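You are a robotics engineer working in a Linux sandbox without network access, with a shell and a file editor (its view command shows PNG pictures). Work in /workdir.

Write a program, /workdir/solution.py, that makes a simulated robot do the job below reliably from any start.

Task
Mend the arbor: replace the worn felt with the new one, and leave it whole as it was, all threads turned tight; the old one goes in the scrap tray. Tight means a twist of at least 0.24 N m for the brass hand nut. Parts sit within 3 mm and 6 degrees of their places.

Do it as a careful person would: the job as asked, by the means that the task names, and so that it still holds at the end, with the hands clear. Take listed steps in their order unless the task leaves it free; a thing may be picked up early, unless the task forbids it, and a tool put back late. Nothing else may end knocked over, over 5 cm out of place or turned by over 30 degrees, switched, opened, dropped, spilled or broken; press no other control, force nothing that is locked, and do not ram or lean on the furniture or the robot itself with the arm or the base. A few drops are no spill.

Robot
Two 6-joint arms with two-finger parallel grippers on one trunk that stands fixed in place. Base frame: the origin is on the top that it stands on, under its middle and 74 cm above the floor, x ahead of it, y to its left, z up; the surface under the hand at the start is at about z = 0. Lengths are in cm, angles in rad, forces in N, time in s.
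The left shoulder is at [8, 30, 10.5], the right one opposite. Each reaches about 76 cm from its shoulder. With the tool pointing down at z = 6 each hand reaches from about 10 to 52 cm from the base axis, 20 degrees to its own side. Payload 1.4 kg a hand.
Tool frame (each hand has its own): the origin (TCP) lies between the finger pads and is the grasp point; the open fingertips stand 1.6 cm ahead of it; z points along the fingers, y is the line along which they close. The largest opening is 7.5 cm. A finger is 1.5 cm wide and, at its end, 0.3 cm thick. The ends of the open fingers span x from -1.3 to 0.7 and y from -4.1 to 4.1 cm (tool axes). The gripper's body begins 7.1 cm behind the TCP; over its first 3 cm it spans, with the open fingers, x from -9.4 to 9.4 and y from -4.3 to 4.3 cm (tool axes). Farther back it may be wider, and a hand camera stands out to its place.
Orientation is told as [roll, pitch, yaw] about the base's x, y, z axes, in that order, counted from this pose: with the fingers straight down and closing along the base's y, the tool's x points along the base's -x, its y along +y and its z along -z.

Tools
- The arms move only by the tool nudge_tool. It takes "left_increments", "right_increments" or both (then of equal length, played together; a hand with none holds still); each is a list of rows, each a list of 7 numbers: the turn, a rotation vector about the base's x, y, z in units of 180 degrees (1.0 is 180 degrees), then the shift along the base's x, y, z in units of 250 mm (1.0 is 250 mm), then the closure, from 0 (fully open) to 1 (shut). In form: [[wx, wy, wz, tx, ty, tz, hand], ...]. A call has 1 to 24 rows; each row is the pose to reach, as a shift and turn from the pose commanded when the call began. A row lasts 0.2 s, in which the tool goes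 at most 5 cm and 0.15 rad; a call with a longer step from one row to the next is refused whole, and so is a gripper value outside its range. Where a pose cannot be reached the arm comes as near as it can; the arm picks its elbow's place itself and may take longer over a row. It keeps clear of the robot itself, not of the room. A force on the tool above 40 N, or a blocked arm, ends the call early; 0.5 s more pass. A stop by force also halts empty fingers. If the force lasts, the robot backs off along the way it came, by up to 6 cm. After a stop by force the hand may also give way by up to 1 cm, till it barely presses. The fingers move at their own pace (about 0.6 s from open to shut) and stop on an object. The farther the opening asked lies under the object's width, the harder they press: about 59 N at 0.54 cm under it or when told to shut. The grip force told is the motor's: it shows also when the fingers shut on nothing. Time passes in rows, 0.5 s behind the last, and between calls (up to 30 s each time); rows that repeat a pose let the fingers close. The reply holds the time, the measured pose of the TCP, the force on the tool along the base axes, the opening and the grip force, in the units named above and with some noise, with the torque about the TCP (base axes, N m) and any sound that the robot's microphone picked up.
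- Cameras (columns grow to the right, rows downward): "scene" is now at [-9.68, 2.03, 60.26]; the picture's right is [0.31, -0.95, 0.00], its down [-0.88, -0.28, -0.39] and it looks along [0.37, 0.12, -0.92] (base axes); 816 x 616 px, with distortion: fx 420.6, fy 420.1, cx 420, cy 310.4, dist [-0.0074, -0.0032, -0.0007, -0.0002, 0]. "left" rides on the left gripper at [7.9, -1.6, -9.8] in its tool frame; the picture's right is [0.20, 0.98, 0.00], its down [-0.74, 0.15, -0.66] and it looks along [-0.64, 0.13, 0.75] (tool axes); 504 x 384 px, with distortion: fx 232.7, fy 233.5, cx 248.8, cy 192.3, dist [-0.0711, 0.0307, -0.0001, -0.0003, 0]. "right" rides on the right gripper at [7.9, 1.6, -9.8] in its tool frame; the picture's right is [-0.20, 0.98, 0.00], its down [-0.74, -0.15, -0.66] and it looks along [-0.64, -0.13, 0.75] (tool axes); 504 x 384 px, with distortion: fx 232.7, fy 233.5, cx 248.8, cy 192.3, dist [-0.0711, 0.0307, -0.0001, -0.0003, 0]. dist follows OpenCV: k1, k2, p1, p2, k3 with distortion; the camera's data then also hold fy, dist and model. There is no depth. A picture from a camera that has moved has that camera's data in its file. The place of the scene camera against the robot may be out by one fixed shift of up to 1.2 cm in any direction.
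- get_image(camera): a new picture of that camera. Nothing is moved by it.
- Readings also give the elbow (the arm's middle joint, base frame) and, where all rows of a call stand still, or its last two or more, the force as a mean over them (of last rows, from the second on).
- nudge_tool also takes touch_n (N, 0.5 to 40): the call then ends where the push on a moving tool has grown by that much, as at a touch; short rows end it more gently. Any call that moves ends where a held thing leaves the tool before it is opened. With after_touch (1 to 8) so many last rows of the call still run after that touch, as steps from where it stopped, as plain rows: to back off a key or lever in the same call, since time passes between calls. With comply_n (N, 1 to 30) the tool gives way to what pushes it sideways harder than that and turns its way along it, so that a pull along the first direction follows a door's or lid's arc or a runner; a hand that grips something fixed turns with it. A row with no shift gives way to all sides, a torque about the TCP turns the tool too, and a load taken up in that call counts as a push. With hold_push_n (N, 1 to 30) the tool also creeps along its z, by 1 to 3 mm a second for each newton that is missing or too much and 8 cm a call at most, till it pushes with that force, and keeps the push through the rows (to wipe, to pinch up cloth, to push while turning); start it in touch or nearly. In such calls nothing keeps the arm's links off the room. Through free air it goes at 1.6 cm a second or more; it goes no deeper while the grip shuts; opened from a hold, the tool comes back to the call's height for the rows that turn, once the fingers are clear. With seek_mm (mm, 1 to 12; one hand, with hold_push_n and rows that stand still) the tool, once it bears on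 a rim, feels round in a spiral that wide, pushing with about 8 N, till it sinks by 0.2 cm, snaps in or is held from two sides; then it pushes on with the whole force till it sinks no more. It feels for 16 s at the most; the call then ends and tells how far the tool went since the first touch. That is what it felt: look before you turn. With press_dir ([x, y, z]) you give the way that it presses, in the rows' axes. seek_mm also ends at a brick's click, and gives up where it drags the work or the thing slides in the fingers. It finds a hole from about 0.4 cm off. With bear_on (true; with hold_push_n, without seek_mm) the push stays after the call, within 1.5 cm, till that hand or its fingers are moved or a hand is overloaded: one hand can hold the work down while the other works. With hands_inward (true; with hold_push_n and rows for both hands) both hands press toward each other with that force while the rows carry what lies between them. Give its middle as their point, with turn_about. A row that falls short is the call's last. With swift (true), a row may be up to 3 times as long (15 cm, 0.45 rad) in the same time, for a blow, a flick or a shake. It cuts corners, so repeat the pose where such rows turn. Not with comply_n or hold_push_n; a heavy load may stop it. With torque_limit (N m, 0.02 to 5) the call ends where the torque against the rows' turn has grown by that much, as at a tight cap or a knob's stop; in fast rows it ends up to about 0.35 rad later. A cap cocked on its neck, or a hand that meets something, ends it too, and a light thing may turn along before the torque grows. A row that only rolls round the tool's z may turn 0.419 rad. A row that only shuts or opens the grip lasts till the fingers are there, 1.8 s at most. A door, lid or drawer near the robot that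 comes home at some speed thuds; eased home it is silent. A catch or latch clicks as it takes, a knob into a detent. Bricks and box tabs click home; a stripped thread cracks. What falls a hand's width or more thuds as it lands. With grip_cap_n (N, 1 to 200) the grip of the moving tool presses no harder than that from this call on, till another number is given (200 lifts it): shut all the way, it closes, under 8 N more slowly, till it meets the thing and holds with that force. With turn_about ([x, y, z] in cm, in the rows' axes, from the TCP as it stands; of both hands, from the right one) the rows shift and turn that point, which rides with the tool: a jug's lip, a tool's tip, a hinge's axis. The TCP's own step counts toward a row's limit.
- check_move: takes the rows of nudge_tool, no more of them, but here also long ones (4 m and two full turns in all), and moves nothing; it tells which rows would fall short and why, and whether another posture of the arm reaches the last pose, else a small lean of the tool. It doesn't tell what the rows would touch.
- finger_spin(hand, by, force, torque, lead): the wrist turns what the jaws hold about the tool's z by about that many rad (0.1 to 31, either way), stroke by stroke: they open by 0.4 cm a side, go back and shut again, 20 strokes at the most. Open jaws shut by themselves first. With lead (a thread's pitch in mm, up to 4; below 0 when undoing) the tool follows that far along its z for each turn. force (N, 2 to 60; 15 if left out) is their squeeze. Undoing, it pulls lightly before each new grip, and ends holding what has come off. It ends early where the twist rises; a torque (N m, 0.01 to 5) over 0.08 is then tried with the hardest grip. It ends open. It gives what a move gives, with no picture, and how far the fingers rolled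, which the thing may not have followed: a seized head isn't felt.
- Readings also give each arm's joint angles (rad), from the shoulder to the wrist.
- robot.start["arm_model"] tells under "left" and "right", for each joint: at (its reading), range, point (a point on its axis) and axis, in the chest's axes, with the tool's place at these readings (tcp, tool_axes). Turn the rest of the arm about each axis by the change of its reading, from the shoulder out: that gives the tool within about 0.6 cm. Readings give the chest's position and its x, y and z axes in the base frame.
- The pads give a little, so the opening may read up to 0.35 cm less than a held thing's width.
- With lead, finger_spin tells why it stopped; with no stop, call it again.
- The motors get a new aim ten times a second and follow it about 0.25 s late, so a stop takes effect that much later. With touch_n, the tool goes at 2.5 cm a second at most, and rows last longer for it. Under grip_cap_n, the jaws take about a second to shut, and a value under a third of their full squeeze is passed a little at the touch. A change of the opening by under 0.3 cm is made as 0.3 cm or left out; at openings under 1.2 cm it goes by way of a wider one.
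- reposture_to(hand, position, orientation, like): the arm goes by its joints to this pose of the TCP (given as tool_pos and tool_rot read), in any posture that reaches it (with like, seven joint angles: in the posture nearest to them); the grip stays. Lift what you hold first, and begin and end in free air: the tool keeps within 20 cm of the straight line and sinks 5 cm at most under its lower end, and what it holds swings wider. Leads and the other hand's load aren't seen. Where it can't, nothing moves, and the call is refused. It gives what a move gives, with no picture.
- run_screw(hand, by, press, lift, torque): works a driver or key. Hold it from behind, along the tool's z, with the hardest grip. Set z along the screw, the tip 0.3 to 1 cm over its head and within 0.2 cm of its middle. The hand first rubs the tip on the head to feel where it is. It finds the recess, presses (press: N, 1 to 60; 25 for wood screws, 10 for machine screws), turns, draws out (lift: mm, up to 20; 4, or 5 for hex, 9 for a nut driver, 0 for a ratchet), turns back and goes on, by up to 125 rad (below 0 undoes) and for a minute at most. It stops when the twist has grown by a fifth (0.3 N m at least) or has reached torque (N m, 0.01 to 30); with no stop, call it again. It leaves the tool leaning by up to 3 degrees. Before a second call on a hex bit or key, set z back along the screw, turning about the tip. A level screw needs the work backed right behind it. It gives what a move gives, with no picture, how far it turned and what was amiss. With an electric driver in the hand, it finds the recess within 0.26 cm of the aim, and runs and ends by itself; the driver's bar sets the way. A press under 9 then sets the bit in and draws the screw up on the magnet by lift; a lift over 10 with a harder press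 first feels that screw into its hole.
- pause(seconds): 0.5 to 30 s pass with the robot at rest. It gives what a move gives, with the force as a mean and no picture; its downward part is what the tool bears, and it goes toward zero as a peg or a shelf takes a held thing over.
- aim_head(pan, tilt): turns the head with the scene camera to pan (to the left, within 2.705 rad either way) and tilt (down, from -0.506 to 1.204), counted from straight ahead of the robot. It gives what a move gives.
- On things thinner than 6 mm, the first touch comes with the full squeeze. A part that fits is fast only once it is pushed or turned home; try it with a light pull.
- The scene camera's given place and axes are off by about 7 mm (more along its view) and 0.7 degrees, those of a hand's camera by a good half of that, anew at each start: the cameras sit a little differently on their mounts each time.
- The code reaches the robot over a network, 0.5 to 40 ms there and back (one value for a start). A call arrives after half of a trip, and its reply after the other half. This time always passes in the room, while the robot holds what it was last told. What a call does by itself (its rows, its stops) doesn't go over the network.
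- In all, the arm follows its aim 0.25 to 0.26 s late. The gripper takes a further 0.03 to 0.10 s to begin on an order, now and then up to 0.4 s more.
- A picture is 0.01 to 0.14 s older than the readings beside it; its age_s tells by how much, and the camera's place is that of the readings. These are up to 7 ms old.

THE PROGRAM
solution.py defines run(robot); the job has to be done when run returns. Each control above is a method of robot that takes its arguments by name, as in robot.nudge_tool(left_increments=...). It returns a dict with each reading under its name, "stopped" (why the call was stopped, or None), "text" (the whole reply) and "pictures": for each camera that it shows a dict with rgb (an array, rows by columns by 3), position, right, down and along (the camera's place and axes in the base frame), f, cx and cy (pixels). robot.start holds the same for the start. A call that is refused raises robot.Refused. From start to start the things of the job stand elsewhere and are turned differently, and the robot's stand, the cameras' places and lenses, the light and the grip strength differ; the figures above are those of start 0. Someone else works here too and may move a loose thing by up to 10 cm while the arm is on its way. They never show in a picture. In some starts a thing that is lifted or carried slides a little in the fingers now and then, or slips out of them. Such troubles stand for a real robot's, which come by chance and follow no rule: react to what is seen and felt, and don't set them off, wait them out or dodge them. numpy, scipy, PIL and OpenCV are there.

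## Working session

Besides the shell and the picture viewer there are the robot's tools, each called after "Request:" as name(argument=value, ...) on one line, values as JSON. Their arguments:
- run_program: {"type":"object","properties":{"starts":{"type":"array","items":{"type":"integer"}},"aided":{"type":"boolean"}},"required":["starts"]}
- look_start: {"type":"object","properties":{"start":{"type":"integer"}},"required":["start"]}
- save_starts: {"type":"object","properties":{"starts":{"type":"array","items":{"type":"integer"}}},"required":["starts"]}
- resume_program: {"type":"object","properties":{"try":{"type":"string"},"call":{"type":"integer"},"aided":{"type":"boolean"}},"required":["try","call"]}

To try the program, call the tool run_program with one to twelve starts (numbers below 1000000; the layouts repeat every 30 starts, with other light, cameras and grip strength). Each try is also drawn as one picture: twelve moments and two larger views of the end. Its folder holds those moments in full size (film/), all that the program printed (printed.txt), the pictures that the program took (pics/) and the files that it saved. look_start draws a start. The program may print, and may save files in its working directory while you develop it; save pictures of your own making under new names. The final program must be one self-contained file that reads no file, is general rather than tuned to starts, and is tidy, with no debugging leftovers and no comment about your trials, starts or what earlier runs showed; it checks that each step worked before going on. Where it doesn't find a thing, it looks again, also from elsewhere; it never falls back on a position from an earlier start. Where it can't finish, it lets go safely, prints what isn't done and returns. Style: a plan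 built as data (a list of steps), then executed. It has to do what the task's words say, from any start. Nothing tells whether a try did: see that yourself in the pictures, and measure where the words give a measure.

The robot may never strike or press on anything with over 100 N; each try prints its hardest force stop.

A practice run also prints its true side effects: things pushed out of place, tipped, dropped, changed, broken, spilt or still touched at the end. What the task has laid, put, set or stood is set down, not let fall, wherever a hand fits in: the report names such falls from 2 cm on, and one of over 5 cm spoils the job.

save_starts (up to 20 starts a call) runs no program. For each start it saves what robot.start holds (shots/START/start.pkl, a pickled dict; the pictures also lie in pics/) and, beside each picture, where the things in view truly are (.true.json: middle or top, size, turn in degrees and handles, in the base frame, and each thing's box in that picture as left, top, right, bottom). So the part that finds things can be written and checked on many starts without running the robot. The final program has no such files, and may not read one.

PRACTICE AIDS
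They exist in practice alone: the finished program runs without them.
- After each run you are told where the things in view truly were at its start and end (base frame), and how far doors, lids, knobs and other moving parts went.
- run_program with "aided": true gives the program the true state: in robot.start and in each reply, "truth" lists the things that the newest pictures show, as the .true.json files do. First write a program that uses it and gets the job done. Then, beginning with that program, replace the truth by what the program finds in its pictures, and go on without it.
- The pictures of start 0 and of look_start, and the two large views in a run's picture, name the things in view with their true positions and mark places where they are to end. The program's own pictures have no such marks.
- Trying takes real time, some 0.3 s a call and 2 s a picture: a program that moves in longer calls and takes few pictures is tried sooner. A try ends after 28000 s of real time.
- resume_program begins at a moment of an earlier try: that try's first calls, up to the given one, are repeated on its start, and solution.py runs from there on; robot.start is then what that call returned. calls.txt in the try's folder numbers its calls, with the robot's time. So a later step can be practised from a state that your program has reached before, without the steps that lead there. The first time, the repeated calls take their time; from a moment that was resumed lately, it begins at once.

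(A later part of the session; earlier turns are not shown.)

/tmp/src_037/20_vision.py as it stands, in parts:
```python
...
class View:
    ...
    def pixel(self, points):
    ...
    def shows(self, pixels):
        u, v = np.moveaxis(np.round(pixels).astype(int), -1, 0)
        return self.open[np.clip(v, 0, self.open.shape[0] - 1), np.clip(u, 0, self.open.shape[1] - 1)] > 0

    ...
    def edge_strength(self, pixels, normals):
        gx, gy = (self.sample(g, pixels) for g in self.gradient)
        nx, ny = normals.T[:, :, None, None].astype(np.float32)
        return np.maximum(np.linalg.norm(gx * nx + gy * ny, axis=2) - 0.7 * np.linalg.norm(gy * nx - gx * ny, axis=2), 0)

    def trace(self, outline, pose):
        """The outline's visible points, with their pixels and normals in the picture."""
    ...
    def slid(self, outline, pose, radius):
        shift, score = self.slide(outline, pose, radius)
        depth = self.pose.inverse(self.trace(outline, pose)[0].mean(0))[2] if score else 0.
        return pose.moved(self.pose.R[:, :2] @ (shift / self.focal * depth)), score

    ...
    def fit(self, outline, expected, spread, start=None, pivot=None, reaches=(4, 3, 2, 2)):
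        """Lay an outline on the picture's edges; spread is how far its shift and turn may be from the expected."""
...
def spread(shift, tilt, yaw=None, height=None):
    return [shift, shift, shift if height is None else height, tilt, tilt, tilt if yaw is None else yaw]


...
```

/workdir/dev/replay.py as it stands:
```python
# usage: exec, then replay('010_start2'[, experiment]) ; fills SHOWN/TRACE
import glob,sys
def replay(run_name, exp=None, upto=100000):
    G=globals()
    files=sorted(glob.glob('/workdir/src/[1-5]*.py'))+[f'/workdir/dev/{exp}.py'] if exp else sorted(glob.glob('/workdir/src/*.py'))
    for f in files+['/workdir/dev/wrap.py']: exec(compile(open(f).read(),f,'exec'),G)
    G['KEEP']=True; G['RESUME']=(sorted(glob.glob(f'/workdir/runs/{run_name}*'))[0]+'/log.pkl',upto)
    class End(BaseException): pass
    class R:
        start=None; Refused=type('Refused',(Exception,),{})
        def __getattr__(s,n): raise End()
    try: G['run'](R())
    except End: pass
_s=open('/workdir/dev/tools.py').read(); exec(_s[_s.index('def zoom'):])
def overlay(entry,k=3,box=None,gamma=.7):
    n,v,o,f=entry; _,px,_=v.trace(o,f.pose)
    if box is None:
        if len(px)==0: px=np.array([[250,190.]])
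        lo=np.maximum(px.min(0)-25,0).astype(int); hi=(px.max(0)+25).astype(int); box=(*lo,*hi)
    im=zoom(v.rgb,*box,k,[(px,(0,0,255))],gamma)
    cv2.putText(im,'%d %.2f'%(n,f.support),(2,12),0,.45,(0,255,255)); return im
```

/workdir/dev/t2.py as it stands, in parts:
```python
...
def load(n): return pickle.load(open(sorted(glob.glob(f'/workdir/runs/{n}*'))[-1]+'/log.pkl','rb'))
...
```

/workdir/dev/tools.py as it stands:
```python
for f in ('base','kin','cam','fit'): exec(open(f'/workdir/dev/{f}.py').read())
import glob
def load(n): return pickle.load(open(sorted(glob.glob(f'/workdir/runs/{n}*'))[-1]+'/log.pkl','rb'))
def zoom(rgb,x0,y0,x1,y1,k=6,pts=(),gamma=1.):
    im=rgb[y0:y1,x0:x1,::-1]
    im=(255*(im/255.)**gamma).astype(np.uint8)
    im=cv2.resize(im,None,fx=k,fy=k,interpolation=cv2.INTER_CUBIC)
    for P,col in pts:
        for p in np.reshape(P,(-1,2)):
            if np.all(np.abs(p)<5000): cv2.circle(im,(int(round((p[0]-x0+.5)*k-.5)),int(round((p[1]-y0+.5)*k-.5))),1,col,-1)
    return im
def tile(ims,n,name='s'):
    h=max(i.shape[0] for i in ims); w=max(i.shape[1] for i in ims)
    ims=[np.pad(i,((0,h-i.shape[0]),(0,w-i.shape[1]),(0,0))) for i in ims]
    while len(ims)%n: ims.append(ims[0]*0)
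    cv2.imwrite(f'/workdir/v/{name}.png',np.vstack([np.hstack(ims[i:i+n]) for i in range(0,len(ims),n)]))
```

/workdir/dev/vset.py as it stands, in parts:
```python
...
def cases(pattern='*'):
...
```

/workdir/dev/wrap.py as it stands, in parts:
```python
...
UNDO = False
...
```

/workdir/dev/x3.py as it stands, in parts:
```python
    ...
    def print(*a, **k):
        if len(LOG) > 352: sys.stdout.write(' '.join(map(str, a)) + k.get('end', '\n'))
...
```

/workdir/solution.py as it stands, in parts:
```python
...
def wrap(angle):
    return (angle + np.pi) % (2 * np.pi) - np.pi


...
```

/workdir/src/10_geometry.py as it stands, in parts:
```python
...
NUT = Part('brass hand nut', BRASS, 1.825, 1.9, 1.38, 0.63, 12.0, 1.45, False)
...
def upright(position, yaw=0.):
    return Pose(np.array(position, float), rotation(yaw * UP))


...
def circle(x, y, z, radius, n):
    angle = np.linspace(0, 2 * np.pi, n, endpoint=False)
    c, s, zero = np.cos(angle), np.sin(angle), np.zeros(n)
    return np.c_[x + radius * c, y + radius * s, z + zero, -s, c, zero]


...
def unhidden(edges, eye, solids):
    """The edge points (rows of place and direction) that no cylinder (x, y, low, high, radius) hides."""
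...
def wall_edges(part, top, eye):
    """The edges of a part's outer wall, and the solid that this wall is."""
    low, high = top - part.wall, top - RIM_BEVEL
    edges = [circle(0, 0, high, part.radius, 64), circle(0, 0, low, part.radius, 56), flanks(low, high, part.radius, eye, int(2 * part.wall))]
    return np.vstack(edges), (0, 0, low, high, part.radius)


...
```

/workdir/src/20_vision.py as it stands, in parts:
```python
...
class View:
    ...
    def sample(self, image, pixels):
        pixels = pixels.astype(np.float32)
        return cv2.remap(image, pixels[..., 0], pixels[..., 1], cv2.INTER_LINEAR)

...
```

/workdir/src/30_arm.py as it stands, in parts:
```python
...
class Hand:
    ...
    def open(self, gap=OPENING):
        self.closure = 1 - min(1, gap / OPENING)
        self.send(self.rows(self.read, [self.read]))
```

```bash
cd /workdir; grep -n "TROUBLE" -B8 -A8 runs/039_start20/trace.txt | cut -c1-220 | head -24; grep -n "TROUBLE" -B9 -A3 runs/039_start3/trace.txt | cut -c1-220; python3 - <<'E'
import pickle,cv2,numpy as np
L=pickle.load(open('/workdir/runs/039_start17/log.pkl','rb'))
ims=[L[i][2]['pictures']['left']['rgb'] for i in (210,214,218,222)]
L=pickle.load(open('/workdir/runs/039_start3/log.pkl','rb'))
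ims+=[L[i][2]['pictures']['left']['rgb'] for i in range(150,157) if L[i][0]=='get_image'][-2:]
cv2.imwrite('/tmp/a.png',np.vstack([np.hstack(ims[:3]),np.hstack(ims[3:])])[...,::-1])
E
```

```text
155- nut_comes_off = True
156- lift_off
157-   #89 t183 n2 d [-0.01  0.01  1.27] w-0.00 -> [19.04  7.75 17.29] yaw0.532 F [-0.7, 0.9, -3.1] Mz -0.02 gap 3.5
158-    #90 pic left [('brass', [18.8, 7.2, 15.9], 0)]
159-   grasp [-0.09  0.01  0.27] tilt[0.1 0. ] [(0.92, 78), (0.92, 78)]
160-come_over array 0.00 array
161- come_above array . array
162-   #92 t186 n13 d [ 0.09 11.84 -9.41] w-0.42 -> [17.56 17.17 16.78] yaw0.799 F [0.3, -1.4, 1.9] Mz 0.08 gap 0.0 heard: thud stopped in row 6 (left hand): the held thing left the tool; the commanded pose is now the me
163:   TROUBLE in come_above the part slipped out of the fingers []
164-recover .
165-   #93 t187 n1 d [0. 0. 0.] w0.00 -> [17.56 17.17 16.79] yaw0.799 F [-0.3, 0.2, -0.2] Mz 0.01 gap 4.95
166-  #94 t188 n1 d [0. 0. 0.] w0.00 -> [17.55 17.16 16.79] yaw0.799 F [-0.3, 0.7, -0.1] Mz -0.02 gap 7.5
167- #95 pic left [('brass', [13.4, 15.6, 1.0], 180)]
168- find BRASS None [(0.56, 120), (0.28, 79), (0.26, 74), (0.3, 71)]
169- #96 pic scene
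170- find BRASS [13.53 15.88  1.86] tilt[-0.1  0. ] [(0.68, 123)]
171-pick_up brass hand nut
--
312-  #174 pic left [('new f', [19.0, 7.0, 9.7], 0)]
313-  arbor [-0.03  0.04 -0.02] tilt[ 0.2 -0.2] [(0.9, 145)] tool [18.69  6.63 14.43]
314- gauge 11.00 (0.95, 64) of 3
315- #175 t292 n2 d [-0.01  0.02  2.35] w0.00 -> [19.15  7.54 17.02] yaw-1.058 F [-0.6, 1.1, -2.0] Mz 0.0 gap 7.07
316-pick_up steel flange
317-  #176 t294 n1 d [0. 0. 0.] w0.00 -> [19.09  7.53 17.06] yaw-1.058 F [-0.5, 0.5, 0.1] Mz 0.02 gap 6.17
271-   #150 t268 n11 d [-0.08  0.1  -0.18] w-0.00 -> [13.66 16.01  4.41] yaw-0.529 F [0.1, -0.1, -0.5] Mz 0.0 gap 7.5
272-   #151 pic left
273-   find BRASS [21.48 19.98  2.1 ] tilt[-0. -0.] [(0.92, 50), (0.42, 60)]
274-   find STEEL None [(0.18, 34), (0.03, 29), (0.43, 30)]
275-   find CREAM [12.85 14.42  2.42] tilt[-0.5  0.2] [(0.98, 119), (0.12, 118)]
276-  #152 t270 n4 d [-0.03 -0.08 -2.35] w0.00 -> [13.65 16.    2.17] yaw-0.522 F [1.2, 0.1, 1.0] Mz -0.04 gap 7.5
277-  #153 pic left
278-  find STEEL None [(0.09, 33), (0.7, 23), (0.07, 84)]
279-  find CREAM None [(0.12, 104)]
280:  TROUBLE in pick_up the new felt is not where it should be [(0.7, 23), (0.07, 84), (0.12, 104)]
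281-recover .
282-  #154 t271 n1 d [0. 0. 0.] w0.00 -> [13.65 16.01  2.17] yaw-0.522 F [1.4, 0.0, 0.1] Mz -0.03 gap 7.5
283-  #155 t273 n6 d [ 0.02 -0.03  5.27] w-0.00 -> [13.54 15.86  7.18] yaw-0.524 F [2.4, 2.7, -4.3] Mz -0.08 gap 7.5
```

View /tmp/a.png

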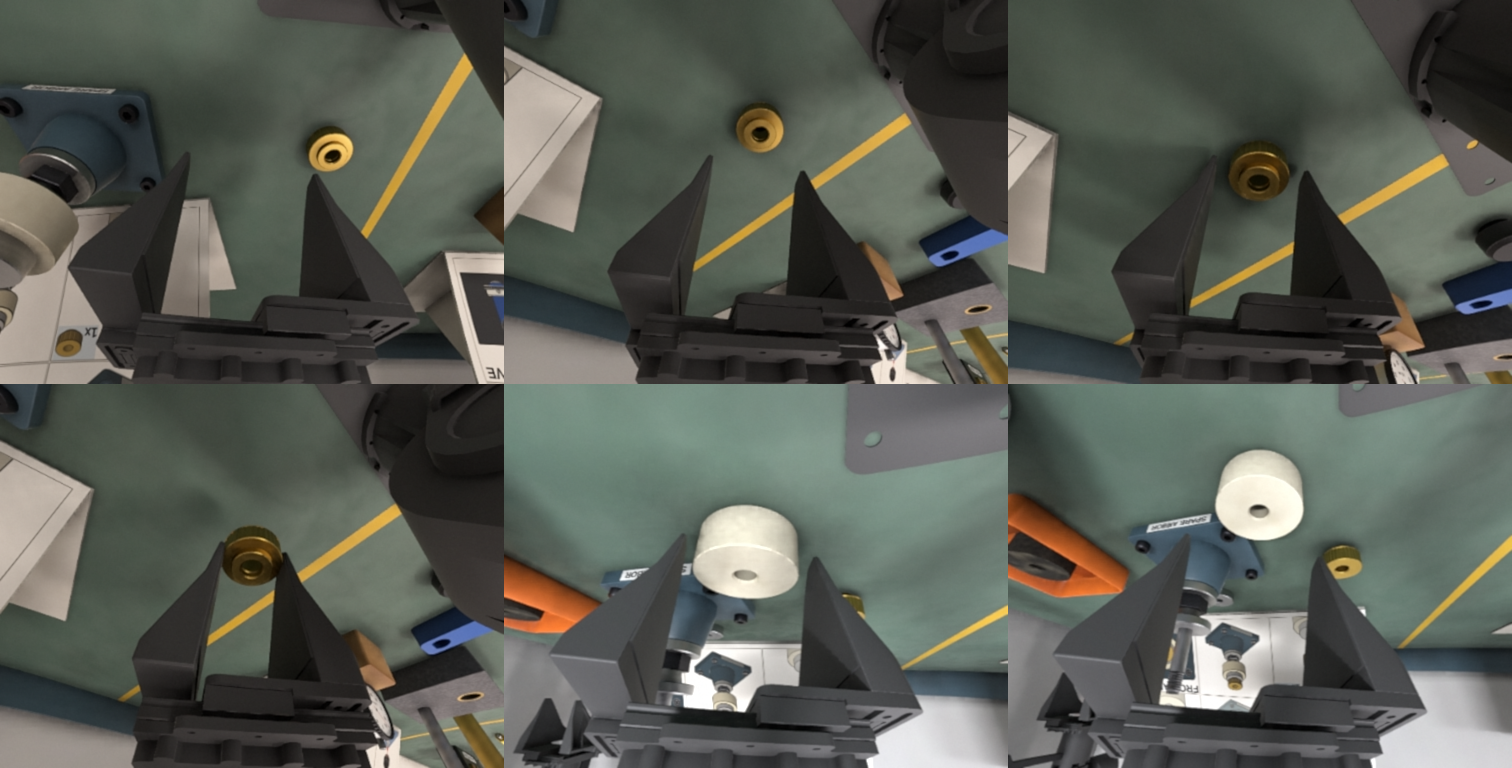

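```bash
cd /workdir; cat dev/gather.py dev/vset.py /tmp/b2.py; ls /tmp/views | wc -l
```

```text
# gather views + truth from aided runs -> /tmp/views/RUN.pkl
import sys,os,pickle,glob
exec(open('/workdir/dev/replay.py').read())
name=sys.argv[1]
import numpy as np
files=sorted(glob.glob('/workdir/src/*.py'))
G=globals()
for f in files+['/workdir/dev/wrap.py']: exec(compile(open(f).read(),f,'exec'),G)
KEEP=True; RESUME=(f'/workdir/runs/{name}/log.pkl',100000)
OUT=[]
def note(view,cam):
    job=JOBS[0]
    if view.mat is None or job.arbor is None or job.bare_mat is None: return
    v=copy(view); v.open=view.open.copy(); job.cover_known(v)
    tr={t['name']:t for t in LOG[-1][2].get('truth',[])}
    OUT.append(dict(n=len(LOG)-1,cam=cam,picture=v.picture,pose=tuple(v.pose),mat=v.mat,open=np.packbits(v.open),truth=tr,arbor=tuple(job.arbor),held=job.held and job.held.name,loose={p.name:x for p,x in job.loose.items()}))
_look=Hand.look
def look(self):
    v=_look(self); note(v,'left'); return v
Hand.look=look
_ov=Job.overview
def ov(self):
    v=_ov(self); note(v,'scene'); return v
Job.overview=ov
class End(BaseException): pass
class R:
    start=None; Refused=type('Refused',(Exception,),{})
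    def __getattr__(s,n): raise End()
try: run(R())
except End: pass
os.makedirs('/tmp/views',exist_ok=True)
pickle.dump(OUT,open(f'/tmp/views/{name}.pkl','wb')); print(name,len(OUT))
import glob,pickle,sys,numpy as np
for f in sorted(glob.glob('/workdir/src/*.py')): exec(compile(open(f).read(),f,'exec'))
np.set_printoptions(precision=2,suppress=True,linewidth=200)
PARTS={p.name:p for p in (NUT,FLANGE,WORN_FELT,NEW_FELT)}
def cases(pattern='*'):
    for f in sorted(glob.glob(f'/tmp/views/{pattern}.pkl')):
        for d in pickle.load(open(f,'rb')):
            v=View(d['picture'],Pose(*d['pose']),d['mat']); v.open=np.unpackbits(d['open'])[:v.open.size].reshape(v.open.shape)
            T=Pose(*d['arbor'])
            yaw=(heading(T.R[:,0])+np.pi/2)%np.pi-np.pi/2
            to_mine=upright(T.p,yaw)@upright([-19,-7,0])
            lying={}
            for name,part in PARTS.items():
                t=d['truth'].get(name)
                if t and t['centre'][2]<part.height/2+.6 and name!=d['held']: lying[part]=to_mine(np.array(t['centre'])+[0,0,part.height/2])
            yield f.split('/')[-1][:-4],d,v,lying
_s=open('/workdir/dev/tools.py').read(); exec(_s[_s.index('def zoom'):])
exec(open('/workdir/dev/vset.py').read())
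import collections
S=collections.Counter(); k=0
for run_,d,v,lying in cases(sys.argv[1]):
    k+=1
    if d['cam']=='left' and k%3: continue
    for part in PARTS.values():
        f=find(v,looks_of(part),BENCH,part.height); top=lying.get(part)
        vis=top is not None and v.shows(v.pixel(upright(top)(circle(0,0,0,part.radius+.3,16)[:,:3]))).mean()>.9
        if f is None:
            if vis: print('miss',run_,d['n'],d['cam'],part.name,top); S['miss']+=1
            else: S['none']+=1
        elif top is not None and np.linalg.norm((f.p-top)[:2])<1.3: S['hit']+=1
        elif part.name in d['loose'] and np.linalg.norm((f.p-d['loose'][part.name])[:2])<1.5: S['hit']+=1
        else: print('FALSE',run_,d['n'],d['cam'],part.name,f.p,top,d['held']); S['false']+=1
print(S)
20
```

```bash
cd /workdir; python3 - <<'E'
s=open('dev/gather.py').read()
s=s.replace("for f in files+['/workdir/dev/wrap.py']: exec(compile(open(f).read(),f,'exec'),G)","exec(compile(open(f'/workdir/runs/{name}/solution.py').read(),'sol','exec'),G); UNDO=False")
s=s.replace(" or job.bare_mat is None"," or job.leaflet is None").replace("loose={p.name:x for p,x in job.loose.items()}","loose={p.name:getattr(x,'p',x) for p,x in job.loose.items()}, tool=tuple(job.hand.tool)")
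open('dev/gather.py','w').write(s)
E
ls -d runs/039* runs/037_start{17,20,23} | xargs -n1 basename | xargs -P2 -n1 sh -c 'python3 dev/gather.py $0 | tail -1'; du -sh /tmp/views
```

```text
037_start20 55
037_start17 56
037_start23 48
039_start13 76
039_start17 94
039_start19 80
039_start22 42
039_start20 44
039_start23 78
039_start24 77
039_start26 78
039_start27 82
039_start29 75
039_start3 82
039_start8 75
1.4G	/tmp/views
```

```bash
cd /workdir; cat > /tmp/boss.py <<'E'
exec(open('/workdir/dev/vset.py').read())
ims=[]
for run_,d,v,lying in cases('039_start[12][70]'):
    t=d['truth'].get(NUT.name)
    if not t or t['tilt']<170 or d['cam']!='left' or d['held'] or t['centre'][2]>2: continue
    c=np.array(t['centre']); 
    if not v.shows(v.pixel(c[None]))[0]: continue
    def wall(eye):
        e,s=wall_edges(NUT,0,eye); return unhidden(e,eye,[s])
    g=upright([*c[:2],1.4]); f=v.fit(wall,g,spread(.8,.01,height=.3),v.slid(wall,g,16)[0])
    if f.support<.7: continue
    out=[]
    for z in (0,.45,.52):
        rs=np.arange(.5,1.5,.025); sc=[]
        for r in rs:
            _,px,n=v.trace(lambda e:circle(0,0,z,r,48),f.pose); sc.append(np.minimum(v.edge_strength(px[:,None],n),.15).mean() if len(px) else 0)
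        sc=np.array(sc); pk=[i for i in range(1,len(rs)-1) if sc[i]>=sc[i-1] and sc[i]>sc[i+1] and sc[i]>.03]
        out.append((z,[(round(rs[i],2),round(sc[i],3)) for i in pk]))
    print(run_,d['n'],f.pose.p,'%.2f'%f.support,str(out).replace('np.float64','').replace('np.float32',''))
    px=v.pixel(f.pose.p[None])[0].astype(int)
    if len(ims)<8: ims.append(cv2.resize(np.pad(v.rgb,((50,50),(50,50),(0,0)))[px[1]:px[1]+100,px[0]:px[0]+100],(350,350),interpolation=cv2.INTER_CUBIC))
ims+=[ims[0]*0]*(8-len(ims))
cv2.imwrite('/tmp/a.png',np.vstack([np.hstack(ims[:4]),np.hstack(ims[4:])])[...,::-1])
E
python3 /tmp/boss.py
```

```text
039_start17 210 [18.05 27.15  0.98] 0.84 [(0, [((0.58), (0.101)), ((0.85), (0.128)), ((0.98), (0.127)), ((1.15), (0.109)), ((1.2), (0.109))]), (0.45, [((0.83), (0.15)), ((1.13), (0.131))]), (0.52, [((0.78), (0.15)), ((1.1), (0.135)), ((1.35), (0.112))])]
039_start17 214 [17.69 27.15  1.09] 0.92 [(0, [((0.58), (0.117)), ((0.78), (0.086)), ((0.9), (0.093)), ((1.28), (0.055))]), (0.45, [((0.68), (0.15)), ((1.25), (0.091))]), (0.52, [((0.65), (0.15)), ((1.23), (0.09)), ((1.3), (0.09))])]
039_start17 216 [17.66 27.11  1.22] 0.93 [(0, [((0.73), (0.094)), ((0.85), (0.1)), ((0.98), (0.097)), ((1.1), (0.077)), ((1.43), (0.033))]), (0.45, [((0.63), (0.15)), ((1.13), (0.061)), ((1.28), (0.094)), ((1.45), (0.083))]), (0.52, [((0.63), (0.149)), ((0.73), (0.124)), ((1.08), (0.055)), ((1.18), (0.073)), ((1.28), (0.103))])]
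039_start17 218 [17.65 27.06  1.18] 0.94 [(0, [((0.52), (0.073)), ((0.83), (0.079)), ((0.98), (0.117)), ((1.2), (0.072))]), (0.45, [((0.65), (0.148)), ((1.13), (0.071)), ((1.25), (0.092)), ((1.33), (0.09)), ((1.43), (0.087))]), (0.52, [((0.63), (0.141)), ((0.73), (0.107)), ((1.18), (0.089)), ((1.28), (0.105))])]
039_start17 310 [16.97 19.98  1.14] 0.90 [(0, [((0.55), (0.13)), ((0.85), (0.097)), ((1.03), (0.08)), ((1.08), (0.08)), ((1.35), (0.041))]), (0.45, [((0.63), (0.145)), ((1.1), (0.038)), ((1.25), (0.074))]), (0.52, [((0.63), (0.144)), ((0.78), (0.114)), ((1.1), (0.04)), ((1.35), (0.085)), ((1.4), (0.083))])]
039_start20 95 [13.27 15.55  0.79] 0.82 [(0, [((0.73), (0.15)), ((0.95), (0.068)), ((1.23), (0.094)), ((1.43), (0.036))]), (0.45, [((0.73), (0.15)), ((1.1), (0.088)), ((1.2), (0.084)), ((1.3), (0.061))]), (0.52, [((0.73), (0.15)), ((1.1), (0.089)), ((1.2), (0.08)), ((1.3), (0.056))])]
039_start20 100 [13.29 15.45  0.96] 0.93 [(0, [((0.55), (0.127)), ((0.85), (0.088)), ((1.05), (0.097)), ((1.2), (0.066)), ((1.25), (0.064)), ((1.43), (0.053))]), (0.45, [((0.6), (0.14)), ((0.65), (0.14)), ((1.2), (0.11)), ((1.4), (0.078))]), (0.52, [((0.6), (0.139)), ((0.75), (0.112)), ((1.13), (0.095)), ((1.23), (0.102)), ((1.4), (0.09))])]
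039_start20 102 [13.22 15.32  1.16] 0.93 [(0, [((0.55), (0.08)), ((0.78), (0.087)), ((0.85), (0.079)), ((0.95), (0.098)), ((1.03), (0.102)), ((1.2), (0.077))]), (0.45, [((0.65), (0.139)), ((0.75), (0.088)), ((1.13), (0.087)), ((1.23), (0.106)), ((1.43), (0.083))]), (0.52, [((0.63), (0.113)), ((0.73), (0.108)), ((1.13), (0.089)), ((1.28), (0.11)), ((1.35), (0.097))])]
039_start20 104 [13.21 15.33  1.18] 0.94 [(0, [((0.55), (0.084)), ((0.78), (0.072)), ((0.85), (0.091)), ((1.0), (0.101)), ((1.2), (0.077))]), (0.45, [((0.63), (0.138)), ((0.75), (0.088)), ((1.13), (0.083)), ((1.23), (0.102)), ((1.3), (0.092)), ((1.45), (0.084))]), (0.52, [((0.63), (0.111)), ((0.75), (0.101)), ((1.13), (0.092)), ((1.28), (0.108)), ((1.45), (0.084))])]
039_start20 106 [13.21 15.28  1.19] 0.92 [(0, [((0.75), (0.084)), ((0.95), (0.1)), ((1.2), (0.082))]), (0.45, [((0.63), (0.134)), ((0.75), (0.069)), ((1.15), (0.069)), ((1.23), (0.111)), ((1.4), (0.073))]), (0.52, [((0.58), (0.1)), ((0.68), (0.101)), ((1.25), (0.116))])]
039_start20 118 [19.05 19.13  0.96] 0.86 [(0, [((0.55), (0.112)), ((0.83), (0.102)), ((1.05), (0.095)), ((1.18), (0.064))]), (0.45, [((0.65), (0.149)), ((0.95), (0.053)), ((1.13), (0.057)), ((1.25), (0.074)), ((1.4), (0.074))]), (0.52, [((0.63), (0.146)), ((0.73), (0.128)), ((1.13), (0.058)), ((1.25), (0.079)), ((1.38), (0.086))])]
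039_start20 134 [19.04 19.25  0.63] 0.84 [(0, [((0.6), (0.127)), ((0.7), (0.082)), ((0.78), (0.083)), ((0.85), (0.088)), ((0.98), (0.066)), ((1.1), (0.091)), ((1.38), (0.088))]), (0.45, [((0.7), (0.15)), ((0.75), (0.131)), ((1.18), (0.15))]), (0.52, [((0.65), (0.15)), ((0.75), (0.134)), ((1.13), (0.136)), ((1.18), (0.147)), ((1.33), (0.051))])]
```

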